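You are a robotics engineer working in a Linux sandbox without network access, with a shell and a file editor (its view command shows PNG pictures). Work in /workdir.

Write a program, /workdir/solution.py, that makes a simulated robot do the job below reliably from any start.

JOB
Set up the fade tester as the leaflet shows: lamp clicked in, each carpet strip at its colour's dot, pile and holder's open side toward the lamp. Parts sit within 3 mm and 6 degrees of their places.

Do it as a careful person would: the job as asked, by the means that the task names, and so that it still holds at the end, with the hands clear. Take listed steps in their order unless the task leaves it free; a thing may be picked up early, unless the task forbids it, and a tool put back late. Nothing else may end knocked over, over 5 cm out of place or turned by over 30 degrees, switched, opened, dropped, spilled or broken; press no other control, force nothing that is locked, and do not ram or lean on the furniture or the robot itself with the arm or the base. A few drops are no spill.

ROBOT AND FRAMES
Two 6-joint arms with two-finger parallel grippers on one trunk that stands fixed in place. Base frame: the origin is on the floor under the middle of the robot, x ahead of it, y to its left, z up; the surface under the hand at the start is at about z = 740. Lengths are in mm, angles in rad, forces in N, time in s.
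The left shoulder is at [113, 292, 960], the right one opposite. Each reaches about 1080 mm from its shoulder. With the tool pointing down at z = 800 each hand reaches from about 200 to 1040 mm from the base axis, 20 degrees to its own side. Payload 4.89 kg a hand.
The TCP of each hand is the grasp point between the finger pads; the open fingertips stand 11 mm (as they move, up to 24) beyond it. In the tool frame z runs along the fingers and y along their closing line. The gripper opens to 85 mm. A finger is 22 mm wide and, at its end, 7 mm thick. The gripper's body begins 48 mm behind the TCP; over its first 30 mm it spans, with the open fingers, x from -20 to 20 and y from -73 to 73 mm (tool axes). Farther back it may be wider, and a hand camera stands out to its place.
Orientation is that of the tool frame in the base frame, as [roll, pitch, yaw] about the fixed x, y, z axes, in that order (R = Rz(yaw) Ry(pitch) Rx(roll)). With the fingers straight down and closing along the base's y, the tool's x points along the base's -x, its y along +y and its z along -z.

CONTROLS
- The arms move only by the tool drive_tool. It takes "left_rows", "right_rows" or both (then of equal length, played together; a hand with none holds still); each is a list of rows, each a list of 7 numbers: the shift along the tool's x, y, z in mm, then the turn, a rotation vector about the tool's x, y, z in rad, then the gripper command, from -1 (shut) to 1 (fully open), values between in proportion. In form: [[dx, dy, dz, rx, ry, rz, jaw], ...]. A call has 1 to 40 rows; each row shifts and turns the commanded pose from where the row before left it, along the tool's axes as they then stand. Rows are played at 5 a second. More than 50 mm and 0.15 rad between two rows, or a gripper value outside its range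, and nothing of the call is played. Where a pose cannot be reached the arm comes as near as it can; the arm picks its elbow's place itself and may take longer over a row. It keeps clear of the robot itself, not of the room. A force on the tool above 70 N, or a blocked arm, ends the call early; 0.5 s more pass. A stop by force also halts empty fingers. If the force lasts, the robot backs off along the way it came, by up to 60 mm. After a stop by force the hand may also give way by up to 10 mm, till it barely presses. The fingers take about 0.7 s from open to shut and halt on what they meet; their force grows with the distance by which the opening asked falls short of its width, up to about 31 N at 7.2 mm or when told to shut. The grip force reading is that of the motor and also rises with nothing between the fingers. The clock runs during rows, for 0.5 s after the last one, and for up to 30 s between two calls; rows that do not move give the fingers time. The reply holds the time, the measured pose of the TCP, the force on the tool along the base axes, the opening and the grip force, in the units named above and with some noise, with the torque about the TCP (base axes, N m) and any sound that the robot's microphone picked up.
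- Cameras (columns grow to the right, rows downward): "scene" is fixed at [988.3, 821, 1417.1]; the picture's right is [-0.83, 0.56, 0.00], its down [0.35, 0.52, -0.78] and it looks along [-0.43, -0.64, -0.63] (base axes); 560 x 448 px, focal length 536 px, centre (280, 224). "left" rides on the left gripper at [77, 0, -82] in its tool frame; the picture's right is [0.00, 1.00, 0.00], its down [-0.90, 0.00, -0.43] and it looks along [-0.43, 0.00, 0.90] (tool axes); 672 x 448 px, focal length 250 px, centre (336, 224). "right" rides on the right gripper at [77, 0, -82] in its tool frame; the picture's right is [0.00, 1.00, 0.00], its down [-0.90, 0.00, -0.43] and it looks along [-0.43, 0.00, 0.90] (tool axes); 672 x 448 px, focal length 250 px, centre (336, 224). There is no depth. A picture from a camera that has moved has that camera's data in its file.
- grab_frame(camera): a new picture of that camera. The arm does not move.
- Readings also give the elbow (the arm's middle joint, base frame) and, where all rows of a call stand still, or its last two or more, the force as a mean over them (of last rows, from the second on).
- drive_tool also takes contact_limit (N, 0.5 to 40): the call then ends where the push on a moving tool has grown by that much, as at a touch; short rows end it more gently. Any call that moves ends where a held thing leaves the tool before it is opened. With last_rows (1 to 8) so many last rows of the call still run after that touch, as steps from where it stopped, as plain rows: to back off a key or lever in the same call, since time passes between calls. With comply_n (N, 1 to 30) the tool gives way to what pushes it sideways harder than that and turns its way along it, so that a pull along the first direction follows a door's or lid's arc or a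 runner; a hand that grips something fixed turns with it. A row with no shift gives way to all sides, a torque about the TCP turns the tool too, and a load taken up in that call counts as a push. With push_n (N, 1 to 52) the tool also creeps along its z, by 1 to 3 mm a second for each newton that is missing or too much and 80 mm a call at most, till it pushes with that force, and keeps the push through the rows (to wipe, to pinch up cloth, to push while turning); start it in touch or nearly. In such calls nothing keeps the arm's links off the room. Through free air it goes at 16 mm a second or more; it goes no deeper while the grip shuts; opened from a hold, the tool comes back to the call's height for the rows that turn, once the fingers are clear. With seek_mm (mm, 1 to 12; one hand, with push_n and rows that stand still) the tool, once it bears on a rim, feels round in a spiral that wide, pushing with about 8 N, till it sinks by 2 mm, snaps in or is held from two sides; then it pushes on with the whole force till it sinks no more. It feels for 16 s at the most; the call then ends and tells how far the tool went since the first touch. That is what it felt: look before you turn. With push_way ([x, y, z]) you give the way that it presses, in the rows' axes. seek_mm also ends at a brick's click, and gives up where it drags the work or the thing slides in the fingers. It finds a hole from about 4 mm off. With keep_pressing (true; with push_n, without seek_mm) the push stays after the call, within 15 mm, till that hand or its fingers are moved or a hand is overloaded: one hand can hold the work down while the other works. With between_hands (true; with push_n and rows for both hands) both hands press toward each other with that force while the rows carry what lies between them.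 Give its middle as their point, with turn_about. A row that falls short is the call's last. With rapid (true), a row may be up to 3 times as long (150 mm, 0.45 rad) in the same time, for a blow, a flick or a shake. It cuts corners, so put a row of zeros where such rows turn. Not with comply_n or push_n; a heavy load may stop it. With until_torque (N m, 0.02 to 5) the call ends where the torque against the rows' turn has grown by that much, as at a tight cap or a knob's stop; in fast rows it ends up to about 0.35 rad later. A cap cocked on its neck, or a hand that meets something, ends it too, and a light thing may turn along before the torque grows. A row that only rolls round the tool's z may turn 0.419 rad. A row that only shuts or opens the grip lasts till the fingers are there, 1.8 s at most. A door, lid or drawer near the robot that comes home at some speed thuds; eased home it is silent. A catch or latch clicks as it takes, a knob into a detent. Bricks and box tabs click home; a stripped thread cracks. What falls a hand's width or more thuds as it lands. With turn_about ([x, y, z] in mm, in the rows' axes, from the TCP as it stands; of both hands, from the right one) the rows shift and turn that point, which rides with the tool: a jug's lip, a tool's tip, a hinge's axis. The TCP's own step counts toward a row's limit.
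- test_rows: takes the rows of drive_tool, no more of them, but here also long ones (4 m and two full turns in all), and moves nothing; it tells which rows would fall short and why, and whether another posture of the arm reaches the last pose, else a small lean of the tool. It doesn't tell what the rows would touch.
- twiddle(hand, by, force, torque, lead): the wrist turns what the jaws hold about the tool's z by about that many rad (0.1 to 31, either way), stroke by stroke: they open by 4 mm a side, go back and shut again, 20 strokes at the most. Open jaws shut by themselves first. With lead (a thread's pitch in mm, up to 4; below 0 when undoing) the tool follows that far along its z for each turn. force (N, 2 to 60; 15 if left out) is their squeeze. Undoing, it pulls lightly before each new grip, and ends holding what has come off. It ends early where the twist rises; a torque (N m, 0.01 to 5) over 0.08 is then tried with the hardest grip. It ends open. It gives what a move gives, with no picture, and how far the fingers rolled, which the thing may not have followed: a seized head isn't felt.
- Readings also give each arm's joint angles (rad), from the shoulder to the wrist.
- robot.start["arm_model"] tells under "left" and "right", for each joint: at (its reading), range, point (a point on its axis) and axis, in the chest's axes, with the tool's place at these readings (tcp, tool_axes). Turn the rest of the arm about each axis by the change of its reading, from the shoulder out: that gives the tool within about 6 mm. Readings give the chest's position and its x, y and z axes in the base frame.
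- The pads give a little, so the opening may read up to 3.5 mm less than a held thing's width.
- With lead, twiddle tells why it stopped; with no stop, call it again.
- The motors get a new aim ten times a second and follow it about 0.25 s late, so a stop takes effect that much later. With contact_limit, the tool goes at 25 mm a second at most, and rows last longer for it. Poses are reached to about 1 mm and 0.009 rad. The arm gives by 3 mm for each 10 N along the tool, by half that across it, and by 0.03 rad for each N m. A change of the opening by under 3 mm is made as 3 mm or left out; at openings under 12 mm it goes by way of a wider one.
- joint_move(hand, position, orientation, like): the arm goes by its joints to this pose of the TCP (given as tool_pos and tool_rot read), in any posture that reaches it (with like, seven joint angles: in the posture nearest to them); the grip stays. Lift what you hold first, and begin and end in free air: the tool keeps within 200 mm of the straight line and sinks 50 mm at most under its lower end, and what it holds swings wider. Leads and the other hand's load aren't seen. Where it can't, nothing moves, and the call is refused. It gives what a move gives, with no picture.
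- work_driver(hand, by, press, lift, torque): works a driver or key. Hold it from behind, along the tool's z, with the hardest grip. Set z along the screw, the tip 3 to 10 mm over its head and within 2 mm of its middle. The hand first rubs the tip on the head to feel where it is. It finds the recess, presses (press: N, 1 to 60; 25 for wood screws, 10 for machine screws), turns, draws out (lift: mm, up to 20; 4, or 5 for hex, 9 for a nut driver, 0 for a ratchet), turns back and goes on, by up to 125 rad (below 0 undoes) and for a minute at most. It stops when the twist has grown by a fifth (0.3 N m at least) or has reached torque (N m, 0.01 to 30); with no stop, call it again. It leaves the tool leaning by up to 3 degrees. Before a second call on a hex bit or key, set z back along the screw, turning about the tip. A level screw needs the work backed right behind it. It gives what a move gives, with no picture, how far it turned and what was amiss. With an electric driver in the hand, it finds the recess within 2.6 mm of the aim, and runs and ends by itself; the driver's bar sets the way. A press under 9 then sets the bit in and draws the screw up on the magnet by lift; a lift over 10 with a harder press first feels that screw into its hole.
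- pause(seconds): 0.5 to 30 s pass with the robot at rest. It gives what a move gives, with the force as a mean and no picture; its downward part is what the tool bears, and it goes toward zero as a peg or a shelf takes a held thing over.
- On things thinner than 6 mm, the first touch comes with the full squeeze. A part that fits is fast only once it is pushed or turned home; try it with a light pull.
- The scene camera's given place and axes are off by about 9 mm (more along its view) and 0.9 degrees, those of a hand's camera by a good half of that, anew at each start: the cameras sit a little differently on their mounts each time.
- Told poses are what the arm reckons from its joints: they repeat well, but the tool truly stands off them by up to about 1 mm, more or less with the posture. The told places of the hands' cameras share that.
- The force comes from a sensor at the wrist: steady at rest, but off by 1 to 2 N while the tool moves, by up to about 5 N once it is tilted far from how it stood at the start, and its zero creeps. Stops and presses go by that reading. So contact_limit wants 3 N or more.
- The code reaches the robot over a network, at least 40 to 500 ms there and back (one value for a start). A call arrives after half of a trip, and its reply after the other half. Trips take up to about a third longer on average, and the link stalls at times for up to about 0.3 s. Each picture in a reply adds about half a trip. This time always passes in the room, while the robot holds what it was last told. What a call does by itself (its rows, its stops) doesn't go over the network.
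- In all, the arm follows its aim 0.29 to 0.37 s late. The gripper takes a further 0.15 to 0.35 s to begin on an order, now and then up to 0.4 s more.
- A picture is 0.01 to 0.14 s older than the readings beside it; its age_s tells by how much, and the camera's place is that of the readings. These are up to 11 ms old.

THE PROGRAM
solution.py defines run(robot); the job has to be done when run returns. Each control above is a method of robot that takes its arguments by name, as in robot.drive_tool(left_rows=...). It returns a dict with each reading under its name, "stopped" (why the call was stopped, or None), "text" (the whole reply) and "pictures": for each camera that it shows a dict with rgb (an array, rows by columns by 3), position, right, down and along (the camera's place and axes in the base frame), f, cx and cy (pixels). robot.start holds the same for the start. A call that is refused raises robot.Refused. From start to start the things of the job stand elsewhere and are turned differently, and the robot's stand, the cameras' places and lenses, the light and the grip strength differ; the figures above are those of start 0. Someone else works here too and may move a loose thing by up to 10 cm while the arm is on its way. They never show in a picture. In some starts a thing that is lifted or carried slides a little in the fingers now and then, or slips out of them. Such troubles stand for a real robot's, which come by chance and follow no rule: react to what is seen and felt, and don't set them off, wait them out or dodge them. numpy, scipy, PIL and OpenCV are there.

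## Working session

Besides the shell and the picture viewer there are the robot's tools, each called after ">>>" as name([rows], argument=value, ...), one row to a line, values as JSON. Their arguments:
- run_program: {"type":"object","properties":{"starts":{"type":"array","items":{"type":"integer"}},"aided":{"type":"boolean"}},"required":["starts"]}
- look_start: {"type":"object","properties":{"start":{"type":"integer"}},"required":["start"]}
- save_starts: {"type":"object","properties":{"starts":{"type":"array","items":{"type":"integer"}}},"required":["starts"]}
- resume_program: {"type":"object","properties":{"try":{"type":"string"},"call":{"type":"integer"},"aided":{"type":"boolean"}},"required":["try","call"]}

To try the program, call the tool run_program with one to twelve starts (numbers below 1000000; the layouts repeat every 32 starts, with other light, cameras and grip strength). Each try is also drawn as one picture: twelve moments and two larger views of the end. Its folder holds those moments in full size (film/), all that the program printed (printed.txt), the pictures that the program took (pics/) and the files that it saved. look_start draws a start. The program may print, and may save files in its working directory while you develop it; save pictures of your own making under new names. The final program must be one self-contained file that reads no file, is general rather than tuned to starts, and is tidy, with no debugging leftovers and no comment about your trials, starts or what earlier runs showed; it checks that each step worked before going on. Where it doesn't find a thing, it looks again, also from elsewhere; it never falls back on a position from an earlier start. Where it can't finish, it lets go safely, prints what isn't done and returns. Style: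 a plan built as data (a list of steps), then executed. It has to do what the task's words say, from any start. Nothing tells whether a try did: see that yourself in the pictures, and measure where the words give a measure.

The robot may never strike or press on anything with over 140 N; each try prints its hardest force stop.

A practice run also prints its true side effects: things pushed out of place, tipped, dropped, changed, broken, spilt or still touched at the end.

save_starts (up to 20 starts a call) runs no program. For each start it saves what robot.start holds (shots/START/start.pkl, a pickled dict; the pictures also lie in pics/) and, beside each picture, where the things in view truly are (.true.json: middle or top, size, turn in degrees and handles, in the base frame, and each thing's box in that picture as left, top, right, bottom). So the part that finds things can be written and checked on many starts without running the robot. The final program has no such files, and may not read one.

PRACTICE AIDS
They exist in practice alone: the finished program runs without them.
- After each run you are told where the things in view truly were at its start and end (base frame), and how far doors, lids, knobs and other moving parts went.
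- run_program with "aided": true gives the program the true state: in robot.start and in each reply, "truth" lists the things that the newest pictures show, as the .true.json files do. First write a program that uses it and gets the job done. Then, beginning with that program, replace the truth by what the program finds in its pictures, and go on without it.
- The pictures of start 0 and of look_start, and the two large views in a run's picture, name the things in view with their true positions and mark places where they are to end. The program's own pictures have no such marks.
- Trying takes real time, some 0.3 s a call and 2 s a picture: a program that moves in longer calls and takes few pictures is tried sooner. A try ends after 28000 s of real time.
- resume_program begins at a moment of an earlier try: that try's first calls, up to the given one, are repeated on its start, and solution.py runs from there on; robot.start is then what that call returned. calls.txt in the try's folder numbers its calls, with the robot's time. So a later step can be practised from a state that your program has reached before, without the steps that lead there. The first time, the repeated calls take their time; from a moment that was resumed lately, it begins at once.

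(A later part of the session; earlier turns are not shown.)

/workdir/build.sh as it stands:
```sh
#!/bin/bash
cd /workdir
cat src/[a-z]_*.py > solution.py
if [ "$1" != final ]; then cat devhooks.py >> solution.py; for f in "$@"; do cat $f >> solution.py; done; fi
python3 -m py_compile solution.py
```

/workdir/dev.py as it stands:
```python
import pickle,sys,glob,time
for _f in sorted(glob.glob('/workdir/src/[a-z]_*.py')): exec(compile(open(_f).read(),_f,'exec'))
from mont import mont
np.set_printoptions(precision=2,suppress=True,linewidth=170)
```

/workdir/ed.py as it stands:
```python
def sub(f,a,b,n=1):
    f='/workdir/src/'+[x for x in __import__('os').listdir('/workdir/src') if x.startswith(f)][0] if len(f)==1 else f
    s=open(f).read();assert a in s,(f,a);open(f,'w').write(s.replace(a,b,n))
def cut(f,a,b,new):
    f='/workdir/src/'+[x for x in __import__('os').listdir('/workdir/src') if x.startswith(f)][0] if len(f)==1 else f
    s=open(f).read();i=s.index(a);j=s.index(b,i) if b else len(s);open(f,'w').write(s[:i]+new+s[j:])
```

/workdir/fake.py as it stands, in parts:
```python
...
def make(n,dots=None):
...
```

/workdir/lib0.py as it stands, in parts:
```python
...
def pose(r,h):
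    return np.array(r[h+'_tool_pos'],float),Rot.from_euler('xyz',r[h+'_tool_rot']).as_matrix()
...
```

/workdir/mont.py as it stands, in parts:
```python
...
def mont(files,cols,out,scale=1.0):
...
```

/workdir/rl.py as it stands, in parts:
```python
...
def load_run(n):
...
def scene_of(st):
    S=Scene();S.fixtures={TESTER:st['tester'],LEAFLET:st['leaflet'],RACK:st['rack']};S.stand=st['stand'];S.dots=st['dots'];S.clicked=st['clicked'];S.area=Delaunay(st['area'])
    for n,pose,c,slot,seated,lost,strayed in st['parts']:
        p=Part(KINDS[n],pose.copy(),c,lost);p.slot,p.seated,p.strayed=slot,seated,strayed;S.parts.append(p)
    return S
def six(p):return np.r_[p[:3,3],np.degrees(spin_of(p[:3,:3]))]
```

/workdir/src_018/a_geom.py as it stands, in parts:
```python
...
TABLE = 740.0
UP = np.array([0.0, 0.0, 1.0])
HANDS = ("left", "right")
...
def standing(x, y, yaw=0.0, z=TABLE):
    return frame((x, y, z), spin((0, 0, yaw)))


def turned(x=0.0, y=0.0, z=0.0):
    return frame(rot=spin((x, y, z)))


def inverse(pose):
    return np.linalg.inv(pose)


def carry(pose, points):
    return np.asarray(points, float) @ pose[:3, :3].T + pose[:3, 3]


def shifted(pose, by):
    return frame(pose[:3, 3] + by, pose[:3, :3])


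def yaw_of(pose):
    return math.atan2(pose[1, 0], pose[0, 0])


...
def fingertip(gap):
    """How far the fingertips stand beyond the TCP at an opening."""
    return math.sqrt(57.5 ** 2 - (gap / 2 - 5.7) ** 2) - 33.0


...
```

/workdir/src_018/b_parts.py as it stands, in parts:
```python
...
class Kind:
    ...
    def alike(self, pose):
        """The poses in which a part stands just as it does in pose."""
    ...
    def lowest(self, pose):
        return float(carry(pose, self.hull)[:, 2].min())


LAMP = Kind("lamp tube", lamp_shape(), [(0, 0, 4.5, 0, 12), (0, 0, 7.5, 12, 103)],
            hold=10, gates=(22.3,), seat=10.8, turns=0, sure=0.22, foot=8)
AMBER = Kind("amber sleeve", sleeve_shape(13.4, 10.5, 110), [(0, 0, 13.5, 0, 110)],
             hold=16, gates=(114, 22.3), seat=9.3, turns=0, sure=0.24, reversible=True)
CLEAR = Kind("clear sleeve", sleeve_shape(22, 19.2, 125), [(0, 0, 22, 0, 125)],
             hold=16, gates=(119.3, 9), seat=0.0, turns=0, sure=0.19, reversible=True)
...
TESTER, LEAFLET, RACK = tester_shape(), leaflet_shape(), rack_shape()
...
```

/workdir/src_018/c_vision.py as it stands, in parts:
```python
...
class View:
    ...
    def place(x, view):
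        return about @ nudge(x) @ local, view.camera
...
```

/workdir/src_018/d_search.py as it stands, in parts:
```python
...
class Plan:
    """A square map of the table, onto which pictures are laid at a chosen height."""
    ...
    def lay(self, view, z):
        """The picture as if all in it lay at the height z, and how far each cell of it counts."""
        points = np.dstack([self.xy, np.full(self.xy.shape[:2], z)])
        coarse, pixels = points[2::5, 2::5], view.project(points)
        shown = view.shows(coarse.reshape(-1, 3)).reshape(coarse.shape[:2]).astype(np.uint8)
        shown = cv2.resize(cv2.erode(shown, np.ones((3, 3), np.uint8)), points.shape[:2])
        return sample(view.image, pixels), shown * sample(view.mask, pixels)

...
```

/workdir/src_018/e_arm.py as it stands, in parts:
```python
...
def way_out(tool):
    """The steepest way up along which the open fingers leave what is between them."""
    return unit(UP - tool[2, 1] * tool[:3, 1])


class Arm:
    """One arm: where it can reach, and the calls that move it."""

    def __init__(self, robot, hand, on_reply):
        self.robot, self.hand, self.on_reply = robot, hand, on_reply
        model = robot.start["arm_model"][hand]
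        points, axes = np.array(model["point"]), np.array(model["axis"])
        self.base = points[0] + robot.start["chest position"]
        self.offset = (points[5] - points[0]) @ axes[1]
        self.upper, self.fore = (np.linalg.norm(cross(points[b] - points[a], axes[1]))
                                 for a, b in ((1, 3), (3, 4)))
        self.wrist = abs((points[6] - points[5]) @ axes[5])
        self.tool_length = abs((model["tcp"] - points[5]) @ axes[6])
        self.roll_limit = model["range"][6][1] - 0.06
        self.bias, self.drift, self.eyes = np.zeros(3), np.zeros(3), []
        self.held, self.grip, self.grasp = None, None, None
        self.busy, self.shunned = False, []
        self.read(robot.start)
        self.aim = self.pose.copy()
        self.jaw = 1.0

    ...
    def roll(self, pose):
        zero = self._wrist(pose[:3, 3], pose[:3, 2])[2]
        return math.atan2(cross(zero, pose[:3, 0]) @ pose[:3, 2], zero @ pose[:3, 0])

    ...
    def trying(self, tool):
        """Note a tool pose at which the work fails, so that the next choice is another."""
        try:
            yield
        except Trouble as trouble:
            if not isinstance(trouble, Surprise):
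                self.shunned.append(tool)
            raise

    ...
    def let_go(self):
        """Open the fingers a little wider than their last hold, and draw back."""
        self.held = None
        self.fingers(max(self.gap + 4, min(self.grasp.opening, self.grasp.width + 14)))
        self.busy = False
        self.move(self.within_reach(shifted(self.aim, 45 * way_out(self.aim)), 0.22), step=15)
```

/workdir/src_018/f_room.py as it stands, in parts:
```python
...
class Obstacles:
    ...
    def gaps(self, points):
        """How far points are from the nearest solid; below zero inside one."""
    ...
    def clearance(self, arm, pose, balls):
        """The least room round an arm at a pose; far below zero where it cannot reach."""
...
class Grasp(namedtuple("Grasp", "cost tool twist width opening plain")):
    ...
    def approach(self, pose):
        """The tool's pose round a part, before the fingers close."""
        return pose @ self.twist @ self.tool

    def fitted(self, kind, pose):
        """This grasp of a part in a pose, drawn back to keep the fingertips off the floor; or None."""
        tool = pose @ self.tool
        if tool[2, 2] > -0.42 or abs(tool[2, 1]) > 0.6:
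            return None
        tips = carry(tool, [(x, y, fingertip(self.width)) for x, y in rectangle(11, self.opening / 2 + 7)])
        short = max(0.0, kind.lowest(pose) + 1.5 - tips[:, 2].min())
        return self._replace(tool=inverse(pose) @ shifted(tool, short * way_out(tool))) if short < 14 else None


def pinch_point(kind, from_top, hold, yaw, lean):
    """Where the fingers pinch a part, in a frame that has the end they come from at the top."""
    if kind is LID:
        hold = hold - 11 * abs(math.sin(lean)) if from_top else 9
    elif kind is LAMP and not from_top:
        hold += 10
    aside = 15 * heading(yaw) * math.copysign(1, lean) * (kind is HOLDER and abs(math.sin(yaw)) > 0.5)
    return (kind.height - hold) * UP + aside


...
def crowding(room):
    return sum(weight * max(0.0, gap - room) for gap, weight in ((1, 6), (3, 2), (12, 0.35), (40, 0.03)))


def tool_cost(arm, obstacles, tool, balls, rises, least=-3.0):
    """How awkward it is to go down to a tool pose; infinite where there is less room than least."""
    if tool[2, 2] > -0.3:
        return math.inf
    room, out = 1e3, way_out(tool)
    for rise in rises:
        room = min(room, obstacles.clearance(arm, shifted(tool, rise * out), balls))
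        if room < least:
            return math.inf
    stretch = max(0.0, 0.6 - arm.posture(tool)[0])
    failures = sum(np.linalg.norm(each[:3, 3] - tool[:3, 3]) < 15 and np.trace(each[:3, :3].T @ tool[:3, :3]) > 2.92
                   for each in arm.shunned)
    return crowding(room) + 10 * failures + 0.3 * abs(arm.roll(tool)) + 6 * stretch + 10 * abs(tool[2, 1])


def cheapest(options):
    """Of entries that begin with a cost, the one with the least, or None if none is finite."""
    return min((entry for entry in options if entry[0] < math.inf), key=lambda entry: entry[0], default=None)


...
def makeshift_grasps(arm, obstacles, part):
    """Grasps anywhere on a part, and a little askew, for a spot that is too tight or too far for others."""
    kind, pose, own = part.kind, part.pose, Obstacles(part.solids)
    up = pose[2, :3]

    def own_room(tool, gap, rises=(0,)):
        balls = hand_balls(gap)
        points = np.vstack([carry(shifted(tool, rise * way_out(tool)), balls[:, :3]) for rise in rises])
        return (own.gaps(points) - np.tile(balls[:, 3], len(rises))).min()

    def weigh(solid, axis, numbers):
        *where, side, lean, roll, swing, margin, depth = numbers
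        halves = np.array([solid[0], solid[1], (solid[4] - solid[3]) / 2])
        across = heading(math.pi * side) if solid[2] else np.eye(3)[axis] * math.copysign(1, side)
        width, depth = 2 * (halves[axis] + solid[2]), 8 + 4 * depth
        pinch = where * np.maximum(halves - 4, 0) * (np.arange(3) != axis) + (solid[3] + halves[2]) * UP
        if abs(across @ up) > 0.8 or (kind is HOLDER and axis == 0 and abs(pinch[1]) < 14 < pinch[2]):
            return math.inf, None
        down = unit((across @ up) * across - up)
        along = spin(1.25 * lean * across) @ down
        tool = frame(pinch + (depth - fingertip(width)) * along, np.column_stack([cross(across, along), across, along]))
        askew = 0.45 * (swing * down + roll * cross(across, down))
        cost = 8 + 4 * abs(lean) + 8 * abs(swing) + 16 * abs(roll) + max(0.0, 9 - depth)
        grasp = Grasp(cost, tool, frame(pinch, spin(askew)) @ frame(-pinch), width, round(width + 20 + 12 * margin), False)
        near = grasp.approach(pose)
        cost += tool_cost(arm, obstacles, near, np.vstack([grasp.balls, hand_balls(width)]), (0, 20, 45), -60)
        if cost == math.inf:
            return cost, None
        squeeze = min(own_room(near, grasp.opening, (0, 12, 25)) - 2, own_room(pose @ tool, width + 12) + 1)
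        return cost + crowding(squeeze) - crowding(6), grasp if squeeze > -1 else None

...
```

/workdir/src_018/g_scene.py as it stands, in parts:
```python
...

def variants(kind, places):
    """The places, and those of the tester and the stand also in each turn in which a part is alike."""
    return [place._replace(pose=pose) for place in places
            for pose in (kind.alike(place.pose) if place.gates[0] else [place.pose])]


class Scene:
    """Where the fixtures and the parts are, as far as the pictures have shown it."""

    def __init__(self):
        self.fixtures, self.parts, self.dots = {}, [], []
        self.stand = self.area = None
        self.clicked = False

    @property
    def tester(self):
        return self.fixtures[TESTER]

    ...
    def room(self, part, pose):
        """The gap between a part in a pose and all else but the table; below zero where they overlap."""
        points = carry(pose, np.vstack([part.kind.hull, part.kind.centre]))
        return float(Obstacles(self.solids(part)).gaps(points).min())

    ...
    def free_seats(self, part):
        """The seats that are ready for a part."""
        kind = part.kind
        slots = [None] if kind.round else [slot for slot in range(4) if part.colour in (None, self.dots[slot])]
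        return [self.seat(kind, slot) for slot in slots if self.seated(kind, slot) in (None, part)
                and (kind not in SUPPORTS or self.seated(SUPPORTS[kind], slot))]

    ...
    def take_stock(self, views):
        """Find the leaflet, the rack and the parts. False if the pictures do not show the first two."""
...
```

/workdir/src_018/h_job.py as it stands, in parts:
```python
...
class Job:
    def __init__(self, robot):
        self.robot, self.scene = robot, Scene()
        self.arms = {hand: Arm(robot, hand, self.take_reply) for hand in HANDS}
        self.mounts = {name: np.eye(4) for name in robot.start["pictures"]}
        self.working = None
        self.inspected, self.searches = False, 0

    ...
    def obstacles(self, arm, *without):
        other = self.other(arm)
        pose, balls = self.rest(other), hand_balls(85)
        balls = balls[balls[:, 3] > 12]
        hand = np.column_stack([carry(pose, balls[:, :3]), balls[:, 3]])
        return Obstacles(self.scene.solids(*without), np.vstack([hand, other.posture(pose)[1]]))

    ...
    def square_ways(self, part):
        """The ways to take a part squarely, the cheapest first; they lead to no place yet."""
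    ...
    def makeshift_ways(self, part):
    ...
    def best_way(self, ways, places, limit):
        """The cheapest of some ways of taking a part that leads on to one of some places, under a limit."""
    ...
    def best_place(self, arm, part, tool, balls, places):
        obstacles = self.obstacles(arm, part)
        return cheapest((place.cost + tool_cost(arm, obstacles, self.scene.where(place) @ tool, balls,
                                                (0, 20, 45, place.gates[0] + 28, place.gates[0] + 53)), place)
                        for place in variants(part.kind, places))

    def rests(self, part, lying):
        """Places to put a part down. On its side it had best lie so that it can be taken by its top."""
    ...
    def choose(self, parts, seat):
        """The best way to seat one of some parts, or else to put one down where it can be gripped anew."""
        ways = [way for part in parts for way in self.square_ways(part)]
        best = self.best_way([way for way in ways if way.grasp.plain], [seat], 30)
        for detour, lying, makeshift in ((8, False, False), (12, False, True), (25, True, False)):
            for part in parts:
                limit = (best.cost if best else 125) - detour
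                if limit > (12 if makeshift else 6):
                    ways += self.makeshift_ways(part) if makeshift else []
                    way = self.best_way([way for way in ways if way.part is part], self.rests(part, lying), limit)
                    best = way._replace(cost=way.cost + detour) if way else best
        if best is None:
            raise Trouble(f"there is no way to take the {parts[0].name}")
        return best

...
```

View /workdir/view/ov.png

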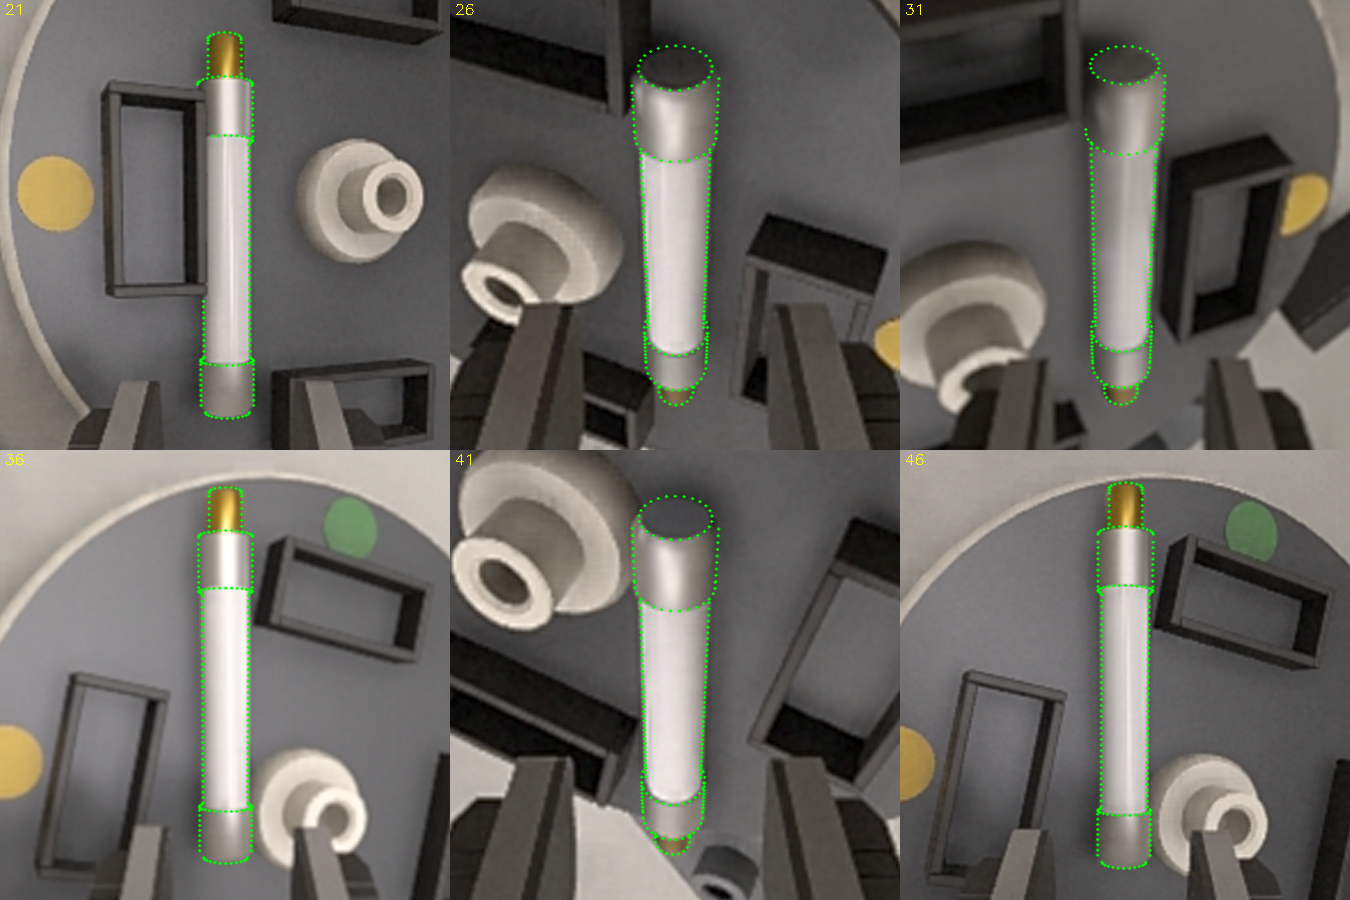

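```bash
cd /workdir && cat t26.py x_retry.py; cat > /tmp/p3.py <<'EOF'
import sys;sys.path.insert(0,'/workdir')
from ed import *
cut('f','        short = max(0.0, kind.lowest(pose)','def pinch_point','''        short = kind.lowest(pose) + 1.5 - tips[:, 2].min()
        if short <= 0:
            return self
        tool = inverse(pose) @ shifted(tool, short * way_out(tool))
        axis = carry(inverse(tool), np.linspace(0, kind.height, 100)[:, None] * UP)
        bite = np.max(fingertip(self.width) - axis[np.abs(axis[:, 0]) < 11, 2], initial=-9)
        return self._replace(tool=tool) if short < 14 and bite > (4 if kind.round else -2) else None


''')
sub('f','''        """This grasp of a part in a pose, drawn back to keep the fingertips off the floor; or None."""
''','''        """This grasp of a part in a pose, drawn back to keep the fingertips off the floor.

        None if the tool lies too flat, or the fingers would no longer reach round the part.
        """
''')
cut('f','    failures = sum(','def cheapest','''    failures = sum(6 + 4 * (hand is arm and each[:3, 0] @ tool[:3, 0] > 0) for hand, each in arm.shunned
                   if np.linalg.norm(each[:3, 3] - tool[:3, 3]) < 15
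                   and np.abs(np.diag(each[:3, :3].T @ tool[:3, :3])).sum() > 2.92)
    return crowding(room) + failures + 0.3 * abs(arm.roll(tool)) + 6 * stretch + 10 * abs(tool[2, 1])


''')
sub('e','    def __init__(self, robot, hand, on_reply):\n        self.robot, self.hand, self.on_reply = robot, hand, on_reply\n','    def __init__(self, robot, hand, on_reply, shunned):\n        self.robot, self.hand, self.on_reply, self.shunned = robot, hand, on_reply, shunned\n')
sub('e','        self.busy, self.shunned = False, []\n','        self.busy = False\n')
sub('e','self.shunned.append(tool)','self.shunned.append((self, tool))')
sub('e','''"""One arm: where it can reach, and the calls that move it."""''','''"""One arm: where it can reach, and the calls that move it.

    shunned lists the tool poses at which the work has failed, for both arms.
    """''')
sub('h','''        self.arms = {hand: Arm(robot, hand, self.take_reply) for hand in HANDS}''','''        shunned = []
        self.arms = {hand: Arm(robot, hand, self.take_reply, shunned) for hand in HANDS}''')
EOF
python3 /tmp/p3.py && ./build.sh
```

```text
# Monte Carlo: planner coverage for dropped parts
from fake import *
import dev,io,contextlib,fake
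dev.TRIES=6
def dense(kind):
    P=[]
    for hx,hy,r,b,t in kind.solids:
        s=Shape(5)
        for z in np.linspace(b,t,2+int((t-b)//7)):
            s.circle(r,z) if r else s.loop(rectangle(hx,hy),z).add(np.array([(*c,z) for c in rectangle(hx,hy)]),UP)
        P.append(s.points)
    return np.vstack(P)
def settle(S,p,xy,rs,z0):
    kind=p.kind;P=dense(kind)-kind.centre;sol=[s for s in S.solids(p) if np.linalg.norm(s[0][:2,3]-xy)<170+max(s[1:4])] or S.solids(p)[:1];O=Obstacles(sol)
    def drop(R,xy,z):
        Q=P@R.T+(*xy,0)
        g=lambda z:min(O.gaps(Q+z*UP).min(),Q[:,2].min()+z-TABLE)
        while g(z)<0:z+=3
        for _ in range(25):
            d=g(z)
            if d<0.15:break
            z-=max(d,.15)
        return z
    R=Rotation.from_rotvec(rs.randn(3)*0.8).as_matrix();z=drop(R,xy,z0)
    for i in range(150):
        s=0.3*(1-i/155)**1.5;R2=spin(rs.randn(3)*s*(1,1,.3))@R;xy2=xy+rs.randn(2)*s*14;z2=drop(R2,xy2,z+1)
        if z2<z-0.3*np.linalg.norm(xy2-xy):R,xy,z=R2,xy2,z2
    k=np.abs(R[2]).argmax()
    if abs(R[2,k])>0.985 or (kind.round and abs(R[2,2])<.15 and kind is not LID):
        up=np.eye(3)[k]*np.sign(R[2,k]) if not(kind.round and k<2) else unit(R[2]*(1,1,0));a=R@up;ax=cross(a,UP);R2=spin(ax)@R;z2=drop(R2,xy,z+5)
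        if z2<z+.5:R,z=R2,z2
    return frame((*xy,z),R)@frame(-kind.centre)
res=[];rs=np.random.RandomState(int(sys.argv[1]))
for it in range(int(sys.argv[2])):
    n=rs.randint(24);j=make(n);j.out=[];S=j.scene;k=rs.randint(16)
    for st in PLAN[:k]:
        sl=j.slot(st);p=min([p for p in S.parts if p.kind is st.kind and not p.seated and p.colour in(None,st.colour)],key=lambda p:apart(p.pose,S.tester));p.pose=S.where(S.seat(st.kind,sl));p.seated,p.slot=True,sl
    st=PLAN[k];p=min([p for p in S.parts if p.kind is st.kind and not p.seated and p.colour in(None,st.colour)],key=lambda p:apart(p.pose,S.tester))
    u=rs.rand()**3;xy=p.pose[:2,3]*(1-u)+u*S.where(S.seat(st.kind,j.slot(st)))[:2,3]+rs.randn(2)*25
    p.pose=settle(S,p,xy,rs,1020);p.strayed=True
    if p.kind.lowest(p.pose)>850:continue
    keep=[q for q in S.parts if q.kind is p.kind and q is not p and not q.seated and p.kind is not STRIP]
    pose0=p.pose.copy();t=time.time();f=io.StringIO();ok=True
    with contextlib.redirect_stdout(f):
        try:j.carry_out(PLAN[:max(x for x,s in enumerate(PLAN) if s.kind is p.kind)+1])
        except Stuck as e:ok=False
    rel=carry(inverse(S.tester),carry(pose0,p.kind.centre))
    print('ok  ' if ok else 'FAIL',n,k,'%-12s'%p.kind.name,'up',pose0[2,:3].round(2),'low %.0f r %.0f'%(p.kind.lowest(pose0)-TABLE+0,np.hypot(*rel[:2])),'room %.0f'%Obstacles(S.solids(p)).gaps(carry(pose0,p.kind.hull)).min(),'%.0fs'%(time.time()-t),' '.join(o for o in j.out)[:100],f.getvalue().split('\n')[0].split(':')[-1][:40],flush=True)
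    res.append((ok,n,k,S.parts.index(p),pose0));pickle.dump(res,open(f'mc_{sys.argv[1]}.pkl','wb'))

_fit0=Job.fit
def _fit1(self,*a):
    for k in range(3):
        try:return _fit0(self,*a)
        except Trouble as e:
            arm=self.working
            if 'left the tool' in str(e):
                arm.held=None;arm.fingers(85);self.look(arm)
            else: raise
Job.fit=_fit1
```

```bash
cd /workdir && cat > t38.py <<'EOF'
# planner on recorded states: t38.py RUN/START idx...
from rl import *
import fake
def info(j,w):
    a=w.grasp.approach(w.source);p=w.part;ax=carry(inverse(w.grasp.tool),np.linspace(0,p.kind.height,100)[:,None]*UP)
    bite=np.max(fingertip(w.grasp.width)-ax[np.abs(ax[:,0])<11,2],initial=-9)
    return '%s cost %.0f/%.0f open %d z %s y %s at %.0f room %.1f bite %.1f twist %s -> %s'%(w.arm.hand,w.cost,w.grasp.cost,w.grasp.opening,a[:3,2],a[:3,1],carry(w.grasp.tool,(0,0,fingertip(w.grasp.width)))[2],j.obstacles(w.arm,p).clearance(w.arm,a,w.grasp.balls),bite,six(w.grasp.twist)[3:],('T' if w.place.fixture is TESTER else 'up %.1f'%w.place.pose[2,2]))
if __name__=='__main__':
  D,R,view=load_run(sys.argv[1])
  for i in map(int,sys.argv[2:]):
    j=fake.make(int(sys.argv[1].split('/')[1])%32);j.scene=S=scene_of(R[i]['state']);j.out=[]
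    p=[p for p in S.parts if p.strayed and not p.seated][0];t=time.time()
    for k in range(3):
        w=j.choose([p],S.free_seats(p)[0]);print(i,p.name,info(j,w),'%.0fs'%(time.time()-t));w.arm.shunned.append((w.arm,w.grasp.approach(w.source)))
EOF
python3 t38.py 19/0 21 26 31 36
```

```text
21 lamp tube left cost 64/14 open 26 z [-0.57  0.   -0.82] y [ 0.  1. -0.] at 88 room -2.8 bite 7.2 twist [0. 0. 0.] -> up 1.0 5s
21 lamp tube right cost 71/15 open 26 z [-0.5   0.   -0.87] y [ 0.  1. -0.] at 88 room -2.8 bite 6.6 twist [0. 0. 0.] -> up 1.0 9s
21 lamp tube right cost 78/16 open 26 z [-0.5   0.   -0.87] y [-0. -1.  0.] at 88 room -2.8 bite 6.6 twist [0. 0. 0.] -> up 1.0 14s
26 lamp tube right cost 65/17 open 35 z [-0.5  -0.01 -0.87] y [-0.02  1.    0.  ] at 67 room -2.6 bite 6.7 twist [0. 0. 0.] -> up 1.0 4s
26 lamp tube right cost 71/18 open 35 z [-0.5  -0.01 -0.87] y [ 0.02 -1.   -0.  ] at 67 room -2.6 bite 6.7 twist [0. 0. 0.] -> up 1.0 9s
26 lamp tube left cost 78/17 open 35 z [-0.5  -0.01 -0.87] y [-0.02  1.    0.  ] at 67 room -2.6 bite 6.7 twist [0. 0. 0.] -> up 1.0 13s
31 lamp tube left cost 61/10 open 35 z [-0.64 -0.01 -0.77] y [-0.01  1.    0.  ] at 87 room -2.9 bite 7.3 twist [0. 0. 0.] -> up 1.0 4s
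31 lamp tube left cost 71/10 open 35 z [-0.64 -0.01 -0.77] y [-0.01  1.    0.  ] at 87 room -2.9 bite 7.3 twist [0. 0. 0.] -> up 1.0 9s
31 lamp tube left cost 81/10 open 35 z [-0.64 -0.01 -0.77] y [-0.01  1.    0.  ] at 87 room -2.9 bite 7.3 twist [0. 0. 0.] -> up 1.0 13s
36 lamp tube left cost 57/17 open 26 z [-0.69 -0.15 -0.71] y [-0.21  0.98  0.  ] at 65 room -1.6 bite 8.2 twist [0. 0. 0.] -> up 1.0 5s
36 lamp tube left cost 64/18 open 26 z [-0.69 -0.15 -0.71] y [ 0.21 -0.98  0.  ] at 65 room -1.6 bite 8.2 twist [0. 0. 0.] -> up 1.0 9s
36 lamp tube right cost 71/18 open 26 z [-0.63 -0.13 -0.77] y [-0.21  0.98  0.  ] at 65 room -1.7 bite 7.4 twist [0. 0. 0.] -> up 1.0 14s
```

```bash
cd /workdir && cat > t39.py <<'EOF'
from t38 import *
D,R,view=load_run(sys.argv[1])
for i in map(int,sys.argv[2:]):
    j=fake.make(int(sys.argv[1].split('/')[1])%32);j.scene=S=scene_of(R[i]['state']);j.out=[]
    p=[p for p in S.parts if p.strayed and not p.seated][0];t=time.time()
    rl=j.rests(p,True);print('lying rests',len(rl),min(r.cost for r in rl))
    for nm,W in (('sq',j.square_ways(p)),('mk',j.makeshift_ways(p))):
        for w in sorted(W,key=lambda w:w.cost)[:3]:
            w2=j.best_way([w],rl,300);w3=j.best_way([w],j.rests(p,False),300)
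            if w2:print(i,nm,'%.0f'%w.cost,info(j,w2),'stand',w3 and round(w3.cost))
EOF
python3 t39.py 19/0 21 26 31 36
```

```text
lying rests 10 5.188026470230067
21 sq 56 left cost 65/14 open 26 z [-0.57  0.   -0.82] y [ 0.  1. -0.] at 88 room -2.8 bite 7.2 twist [0. 0. 0.] -> up 0.0 stand 56
21 sq 56 left cost 65/13 open 26 z [-0.64  0.   -0.77] y [ 0.  1. -0.] at 87 room -2.8 bite 7.3 twist [0. 0. 0.] -> up 0.0 stand 56
21 sq 56 right cost 66/15 open 26 z [-0.5   0.   -0.87] y [ 0.  1. -0.] at 88 room -2.8 bite 6.6 twist [0. 0. 0.] -> up 0.0 stand 57
21 mk 22 left cost 62/16 open 47 z [-0.03  0.07 -1.  ] y [ 0.16 -0.98 -0.07] at 82 room 3.2 bite 4.6 twist [ 9.2  -3.09  0.42] -> up 0.0 stand None
21 mk 23 left cost 74/18 open 44 z [ 0.   -0.02 -1.  ] y [ 0.24 -0.97  0.02] at 85 room 3.3 bite 4.0 twist [12.75 -5.35 -0.74] -> up 0.0 stand None
lying rests 10 5.188026470230067
26 sq 56 right cost 65/17 open 35 z [-0.5  -0.01 -0.87] y [-0.02  1.    0.  ] at 67 room -2.6 bite 6.7 twist [0. 0. 0.] -> up 0.0 stand 57
26 sq 57 left cost 66/17 open 35 z [-0.5  -0.01 -0.87] y [-0.02  1.    0.  ] at 67 room -2.6 bite 6.7 twist [0. 0. 0.] -> up 0.0 stand 58
lying rests 10 5.188026470230067
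31 sq 53 left cost 62/10 open 35 z [-0.64 -0.01 -0.77] y [-0.01  1.    0.  ] at 87 room -2.9 bite 7.3 twist [0. 0. 0.] -> up 0.0 stand 53
lying rests 10 5.188026470230067
36 sq 49 left cost 58/17 open 26 z [-0.69 -0.15 -0.71] y [-0.21  0.98  0.  ] at 65 room -1.6 bite 8.2 twist [0. 0. 0.] -> up 0.0 stand 49
36 sq 50 right cost 60/18 open 26 z [-0.63 -0.13 -0.77] y [-0.21  0.98  0.  ] at 65 room -1.7 bite 7.4 twist [0. 0. 0.] -> up 0.0 stand 51
```

```bash
cd /workdir && cat > t39.py <<'EOF'
from t38 import *
D,R,view=load_run(sys.argv[1])
for i in map(int,sys.argv[2:]):
    j=fake.make(int(sys.argv[1].split('/')[1])%32);j.scene=S=scene_of(R[i]['state']);j.out=[]
    p=[p for p in S.parts if p.strayed and not p.seated][0];t=time.time()
    rl=j.rests(p,True)
    if i==int(sys.argv[2]):
      print(S.area.points[S.area.convex_hull[:,0]].round())
      for r in rl:print(carry(r.pose,p.kind.centre),r.pose[:3,2],'%.0f room %.0f'%(r.cost,S.room(p,r.pose)))
    for w in sorted(j.makeshift_ways(p),key=lambda w:w.cost):
        w2=j.best_way([w],rl,300)
        print(i,'%.0f'%w.cost,info(j,w2 or w._replace(place=rl[0],cost=-1)))
EOF
python3 t39.py 19/0 21 26 31 36
```

```text
[[ 536. -200.]
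 [ 392.   91.]
 [ 524.  229.]
 [ 524.  229.]
 [ 382.  -78.]
 [ 382.  -78.]
 [ 796.  458.]]
[473.64 155.42 747.5 ] [-1.  0.  0.] 5 room 28
[473.64 155.42 747.5 ] [-0.87 -0.5   0.  ] 8 room 18
[473.64 155.42 747.5 ] [-0. -1.  0.] 5 room 25
[473.64 155.42 747.5 ] [ 0.5  -0.87  0.  ] 32 room 30
[473.64 155.42 747.5 ] [ 0.87 -0.5   0.  ] 32 room 23
[473.64 155.42 747.5 ] [ 1. -0.  0.] 32 room 26
[473.64 155.42 747.5 ] [0.87 0.5  0.  ] 10 room 16
[473.64 155.42 747.5 ] [0. 1. 0.] 6 room 22
[473.64 155.42 747.5 ] [-0.5   0.87  0.  ] 5 room 32
[473.64 155.42 747.5 ] [-0.87  0.5   0.  ] 5 room 23
21 22 left cost 62/16 open 47 z [-0.03  0.07 -1.  ] y [ 0.16 -0.98 -0.07] at 82 room 3.2 bite 4.6 twist [ 9.2  -3.09  0.42] -> up 0.0
21 22 left cost -1/18 open 47 z [-0.05  0.01 -1.  ] y [ 0.24 -0.97 -0.02] at 82 room 4.5 bite 4.8 twist [12.98 -5.26  0.99] -> up 0.0
21 23 left cost 74/18 open 44 z [ 0.   -0.02 -1.  ] y [ 0.24 -0.97  0.02] at 85 room 3.3 bite 4.0 twist [12.75 -5.35 -0.74] -> up 0.0
21 23 left cost -1/18 open 44 z [-0.04 -0.03 -1.  ] y [ 0.27 -0.96  0.02] at 85 room 4.2 bite 4.7 twist [14.58 -6.12 -0.74] -> up 0.0
21 27 right cost -1/17 open 24 z [ 0.02 -0.1  -1.  ] y [-0.08  0.99 -0.1 ] at 83 room 1.0 bite 4.2 twist [ 4.21 -2.56  3.13] -> up 0.0
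21 27 right cost -1/19 open 24 z [ 0.05 -0.05 -1.  ] y [-0.12  0.99 -0.06] at 84 room 1.6 bite 4.7 twist [ 5.91 -3.59  5.46] -> up 0.0
21 27 right cost -1/18 open 25 z [ 0.06 -0.07 -1.  ] y [-0.04  1.   -0.07] at 81 room 1.2 bite 5.1 twist [ 2.07 -1.35  6.5 ] -> up 0.0
21 27 right cost -1/17 open 25 z [ 0.06 -0.09 -0.99] y [-0.12  0.99 -0.1 ] at 84 room 1.1 bite 4.9 twist [ 5.91 -3.59  3.13] -> up 0.0
26 20 right cost -1/15 open 39 z [ 0. -0. -1.] y [-0.17  0.99 -0.  ] at 79 room 3.9 bite 4.4 twist [-8.05  3.29 -0.34] -> up 0.0
26 20 right cost -1/16 open 38 z [ 0. -0. -1.] y [-0.17  0.99 -0.  ] at 79 room 3.9 bite 4.4 twist [-8.05  3.29 -0.34] -> up 0.0
26 20 right cost -1/15 open 38 z [ 0.02  0.   -1.  ] y [-0.17  0.99 -0.  ] at 79 room 3.6 bite 4.7 twist [-8.05  3.29 -0.34] -> up 0.0
26 20 right cost -1/15 open 38 z [-0.04 -0.01 -1.  ] y [-0.14  0.99 -0.  ] at 79 room 3.1 bite 4.5 twist [-6.21  2.54 -0.34] -> up 0.0
26 22 left cost -1/18 open 42 z [ 0.    0.01 -1.  ] y [-0.17  0.98  0.01] at 78 room 3.1 bite 5.1 twist [-8.39  2.57 -5.06] -> up 0.0
26 22 left cost -1/18 open 46 z [-0.01 -0.   -1.  ] y [-0.13  0.99 -0.  ] at 80 room 3.9 bite 4.7 twist [-5.81  1.68 -6.43] -> up 0.0
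26 23 left cost -1/18 open 44 z [-0.03  0.02 -1.  ] y [-0.16  0.99  0.03] at 79 room 3.9 bite 4.4 twist [-7.45  2.15 -4.81] -> up 0.0
26 23 left cost -1/18 open 45 z [ 0.04 -0.   -1.  ] y [-0.1   0.99 -0.01] at 80 room 3.2 bite 4.4 twist [-4.53  1.37 -6.21] -> up 0.0
31 21 right cost -1/17 open 47 z [-0.05 -0.   -1.  ] y [-0.26  0.97  0.01] at 85 room 4.0 bite 5.4 twist [-13.26  -5.95  -1.06] -> up 0.0
31 22 left cost -1/17 open 45 z [-0.01  0.03 -1.  ] y [-0.3   0.95  0.03] at 87 room 3.3 bite 5.2 twist [-15.52  -6.97   0.29] -> up 0.0
31 22 left cost -1/18 open 42 z [ 0.    0.01 -1.  ] y [-0.32  0.95  0.01] at 87 room 3.6 bite 4.9 twist [-16.88  -7.13   0.29] -> up 0.0
31 23 right cost -1/19 open 47 z [-0.02  0.01 -1.  ] y [-0.34  0.94  0.01] at 85 room 4.4 bite 4.4 twist [-17.74  -7.48   0.46] -> up 0.0
31 23 right cost -1/19 open 47 z [-0.05 -0.02 -1.  ] y [-0.36  0.93 -0.  ] at 87 room 4.8 bite 4.8 twist [-18.81  -7.94  -0.42] -> up 0.0
31 23 left cost -1/19 open 44 z [ 0.07  0.03 -1.  ] y [-0.32  0.95  0.  ] at 86 room 4.4 bite 4.8 twist [-16.45  -7.06  -0.63] -> up 0.0
31 23 left cost -1/19 open 45 z [ 0.    0.02 -1.  ] y [-0.11  0.99  0.02] at 84 room 3.8 bite 4.7 twist [-4.89 -2.97 -7.86] -> up 0.0
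31 25 right cost -1/19 open 47 z [ 0.04 -0.01 -1.  ] y [-0.3   0.95 -0.03] at 83 room 2.8 bite 4.4 twist [-15.47  -6.52  -1.88] -> up 0.0
36 25 left cost -1/17 open 30 z [-0.14  0.01 -0.99] y [0.03 1.   0.01] at 45 room 1.3 bite 6.3 twist [-12.7    5.21   0.11] -> up 0.0
36 26 right cost -1/18 open 31 z [-0.14  0.01 -0.99] y [0.04 1.   0.  ] at 45 room 1.7 bite 5.8 twist [-13.18   5.72   1.14] -> up 0.0
36 26 left cost -1/18 open 31 z [-0.14  0.01 -0.99] y [0.04 1.   0.01] at 45 room 1.7 bite 5.8 twist [-13.18   5.72   1.24] -> up 0.0
36 26 right cost 68/17 open 30 z [-0.04  0.05 -1.  ] y [-0.01  1.    0.05] at 46 room 1.1 bite 4.7 twist [-10.84   4.16   1.14] -> up 0.0
36 26 left cost 68/17 open 30 z [-0.04  0.05 -1.  ] y [-0.01  1.    0.05] at 46 room 1.1 bite 4.7 twist [-10.84   4.16   1.24] -> up 0.0
36 27 right cost 76/18 open 33 z [-0.11  0.05 -0.99] y [0.01 1.   0.05] at 46 room 1.3 bite 5.4 twist [-11.86   4.55   1.14] -> up 0.0
36 27 left cost 76/18 open 33 z [-0.11  0.05 -0.99] y [0.01 1.   0.05] at 46 room 1.3 bite 5.4 twist [-11.86   4.55   1.24] -> up 0.0
36 27 right cost -1/18 open 32 z [ 0.04 -0.02 -1.  ] y [ 0.01  1.   -0.02] at 46 room 1.3 bite 5.0 twist [-11.22   5.66   2.99] -> up 0.0
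```

```bash
cd /workdir && cat > /tmp/p4.py <<'EOF'
import sys;sys.path.insert(0,'/workdir')
from ed import *
cut('g','def variants(kind, places):','class Scene:','''def variants(kind, places, tool):
    """The places in each turn that is worth trying for a part held at a tool pose."""
    for place in places:
        poses = [place.pose]
        if place.gates[0]:
            poses = kind.alike(place.pose)
        elif kind.round and abs(place.pose[2, 2]) < 0.5:
            poses = [place.pose @ turned(z=-math.atan2(-tool[1, 2], -tool[0, 2]))]
        yield from (place._replace(pose=pose) for pose in poses)


''')
sub('h','variants(part.kind, places))','variants(part.kind, places, tool))')
sub('f','for gap, weight in ((1, 6), (3, 2)','for gap, weight in ((-0.5, 10), (1, 6), (3, 2)')
sub('h','else 125) - detour','else 150) - detour')
sub('f','''    up = pose[2, :3]

''','''    up = pose[2, :3]

    def part_room(at):
        return min(1.0, obstacles.gaps(carry(at, kind.hull)).min())

''')
sub('f','''        return cost + crowding(squeeze) - crowding(6), grasp''','''        cost += 4 * max(0.0, part_room(pose) - part_room(pose @ grasp.twist))
        return cost + crowding(squeeze) - crowding(6), grasp''')
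EOF
python3 /tmp/p4.py && ./build.sh && python3 t38.py 19/0 21 26 31 36 && cat > t40.py <<'EOF'
from fake import *
for n in range(24):
    j=make(n);S=j.scene;o=[]
    for k in (LAMP,AMBER,CLEAR):
        p=[p for p in S.parts if p.kind is k][0];p.pose=shifted(p.pose,500*UP);r=j.rests(p,True);o.append((len(r),len({tuple(carry(x.pose,k.centre).round()) for x in r}),sum(x.cost<15 for x in r)))
    print(n,o)
EOF
python3 t40.py
```

```text
21 lamp tube right cost 63/14 open 23 z [-0.    0.01 -1.  ] y [0.01 1.   0.01] at 82 room 0.4 bite 6.8 twist [-0.48  0.24  5.34] -> up 0.0 5s
21 lamp tube left cost 55/18 open 45 z [ 0.05  0.01 -1.  ] y [ 0.28 -0.96  0.01] at 85 room 4.3 bite 5.1 twist [14.97 -6.38  0.18] -> up 0.0 10s
21 lamp tube left cost 69/15 open 24 z [ 0.08 -0.01 -1.  ] y [ 0.01  1.   -0.01] at 81 room 0.4 bite 6.0 twist [-0.19  0.1   4.02] -> up 0.0 16s
26 lamp tube right cost 54/15 open 44 z [-0.02  0.01 -1.  ] y [ 0.08 -1.   -0.01] at 80 room 2.5 bite 4.9 twist [-3.26  1.2  -1.81] -> up 0.0 5s
26 lamp tube left cost 62/16 open 45 z [ 0.04  0.04 -1.  ] y [-0.04  1.    0.03] at 80 room 2.1 bite 5.3 twist [-1.27  0.37 -4.48] -> up 0.0 11s
26 lamp tube right cost 67/13 open 46 z [-0.06 -0.02 -1.  ] y [-0.02  1.   -0.02] at 80 room 1.4 bite 5.1 twist [ 0.32 -0.13 -0.71] -> up 0.0 17s
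31 lamp tube left cost 58/20 open 46 z [ 0.08 -0.03 -1.  ] y [ 0.09 -1.    0.04] at 84 room 3.2 bite 4.9 twist [-4.28 -0.91  8.45] -> up 0.0 5s
31 lamp tube right cost 63/19 open 36 z [ 0.02 -0.   -1.  ] y [-0.14  0.99 -0.01] at 85 room 3.1 bite 4.6 twist [-6.95 -1.94  6.48] -> up 0.0 10s
31 lamp tube right cost 61/21 open 41 z [-0.04 -0.08 -1.  ] y [-0.41  0.91 -0.05] at 88 room 2.4 bite 4.7 twist [-22.2   -7.24   1.02] -> up 0.0 16s
36 lamp tube left cost 59/18 open 35 z [-0.   -0.09 -1.  ] y [ 0.06  0.99 -0.09] at 46 room 2.3 bite 4.5 twist [-13.29   7.42   1.23] -> up 0.0 5s
36 lamp tube left cost 67/17 open 26 z [-0.69 -0.15 -0.71] y [-0.21  0.98  0.  ] at 65 room -1.6 bite 8.2 twist [0. 0. 0.] -> up 1.0 11s
36 lamp tube right cost 67/12 open 23 z [ 0.04  0.05 -1.  ] y [ 0.19 -0.98 -0.04] at 60 room -0.3 bite 6.1 twist [-1.03  0.36 -0.55] -> up 0.0 16s
0 [(18, 2, np.int64(11)), (20, 3, np.int64(20)), (26, 3, np.int64(26))]
1 [(36, 5, np.int64(15)), (42, 4, np.int64(38)), (52, 5, np.int64(52))]
2 [(41, 6, np.int64(17)), (20, 2, np.int64(18)), (28, 4, np.int64(26))]
3 [(33, 5, np.int64(5)), (48, 4, np.int64(36)), (60, 5, np.int64(60))]
4 [(32, 5, np.int64(10)), (34, 4, np.int64(20)), (38, 5, np.int64(38))]
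5 [(45, 5, np.int64(22)), (24, 4, np.int64(22)), (30, 4, np.int64(28))]
6 [(21, 5, np.int64(11)), (12, 4, np.int64(10)), (16, 2, np.int64(16))]
7 [(29, 4, np.int64(16)), (22, 3, np.int64(20)), (12, 3, np.int64(12))]
8 [(28, 4, np.int64(6)), (36, 4, np.int64(16)), (34, 5, np.int64(32))]
9 [(11, 4, np.int64(4)), (14, 3, np.int64(8)), (24, 4, np.int64(24))]
10 [(33, 5, np.int64(23)), (36, 4, np.int64(32)), (34, 4, np.int64(34))]
11 [(40, 7, np.int64(11)), (28, 6, np.int64(14)), (16, 5, np.int64(10))]
12 [(33, 5, np.int64(14)), (32, 4, np.int64(28)), (38, 4, np.int64(38))]
13 [(32, 5, np.int64(13)), (24, 3, np.int64(14)), (22, 3, np.int64(20))]
14 [(40, 4, np.int64(21)), (54, 5, np.int64(52)), (50, 5, np.int64(50))]
15 [(32, 5, np.int64(14)), (24, 4, np.int64(24)), (30, 3, np.int64(30))]
16 [(23, 5, np.int64(1)), (32, 5, np.int64(16)), (14, 4, np.int64(14))]
17 [(47, 5, np.int64(30)), (46, 5, np.int64(42)), (42, 5, np.int64(42))]
18 [(22, 4, np.int64(8)), (24, 4, np.int64(20)), (30, 3, np.int64(20))]
19 [(41, 5, np.int64(19)), (38, 5, np.int64(26)), (50, 5, np.int64(50))]
20 [(52, 5, np.int64(28)), (60, 7, np.int64(40)), (54, 5, np.int64(48))]
21 [(2, 1, np.int64(1)), (0, 0, 0), (8, 1, np.int64(8))]
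22 [(33, 5, np.int64(13)), (24, 5, np.int64(18)), (6, 2, np.int64(4))]
23 [(28, 5, np.int64(15)), (28, 5, np.int64(28)), (24, 4, np.int64(24))]
```

```bash
cd /workdir && cat > t41.py <<'EOF'
from rl import *
ims=[]
for a in ['10/1','10/2','10/7','10/12','10/14','10/18','10/22','15/5','15/11']:
    D,R,view=load_run(a);V=[view(i) for i in range(16)];S=Scene();S.fixtures[TESTER]=D['end']['tester'];S.take_stock(V)
    P=Plan(V,S.tester[:3,3],560,2.5);st=[]
    for v in V:
        im,sh=P.lay(v,TABLE);im[sh<.5]=np.nan;st.append(im)
    im=np.nan_to_num(np.nanmedian(st,0)).astype(np.uint8)[...,::-1].copy()
    px=lambda p:np.rint((np.asarray(p)[:,:2]-P.xy[0,0])/2.5).astype(np.int32)
    Lf=S.fixtures[LEAFLET];F=standing(*Lf[:2,3],yaw_of(Lf))
    pts=np.array([p.middle for p in S.parts]+list(carry(Lf,[(-209,0,0),(209,0,0)])));q=carry(inverse(F),pts);lo,hi=q.min(0),q.max(0)
    cv2.polylines(im,[px(carry(F,[(lo[0],lo[1],0),(hi[0],lo[1],0),(hi[0],hi[1],0),(lo[0],hi[1],0)]))],True,(0,255,0),1)
    cv2.polylines(im,[cv2.convexHull(px(pts))],True,(0,0,255),1)
    print(a,round(math.degrees(yaw_of(Lf)),1),lo[:2],hi[:2],carry(inverse(F),S.tester[:3,3]))
    ims.append(im[::-1])
mont(ims,3,'view/ov.png')
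EOF
python3 t41.py 2>&1 | grep -v Warn
```

```text
  im=np.nan_to_num(np.nanmedian(st,0)).astype(np.uint8)[...,::-1].copy()
10/1 -131.7 [-325.36 -378.25] [370.59  43.02] [  68.47 -202.82   43.7 ]
10/2 -176.9 [-390.41 -392.29] [269.43   0.  ] [  -6.22 -200.05   43.7 ]
10/7 176.8 [-457.1 -339.7] [209.   0.] [-102.14 -144.6    43.7 ]
10/12 -132.6 [-359.97 -392.32] [209.    92.27] [ -75.93 -190.73   43.7 ]
10/14 -138.3 [-418.49 -406.26] [238.39   0.  ] [ -70.86 -221.68   43.7 ]
10/18 -138.4 [-447.52 -406.54] [209.   0.] [ -79.57 -201.05   43.7 ]
10/22 -132.4 [-469.13 -374.79] [209.   0.] [-108.17 -196.78   43.7 ]
15/5 -147.1 [-258.2  -389.69] [409.05   3.33] [ 100.   -178.32   43.24]
15/11 179.9 [-227.74 -362.62] [365.86   0.  ] [ 110.36 -181.99   43.76]
```

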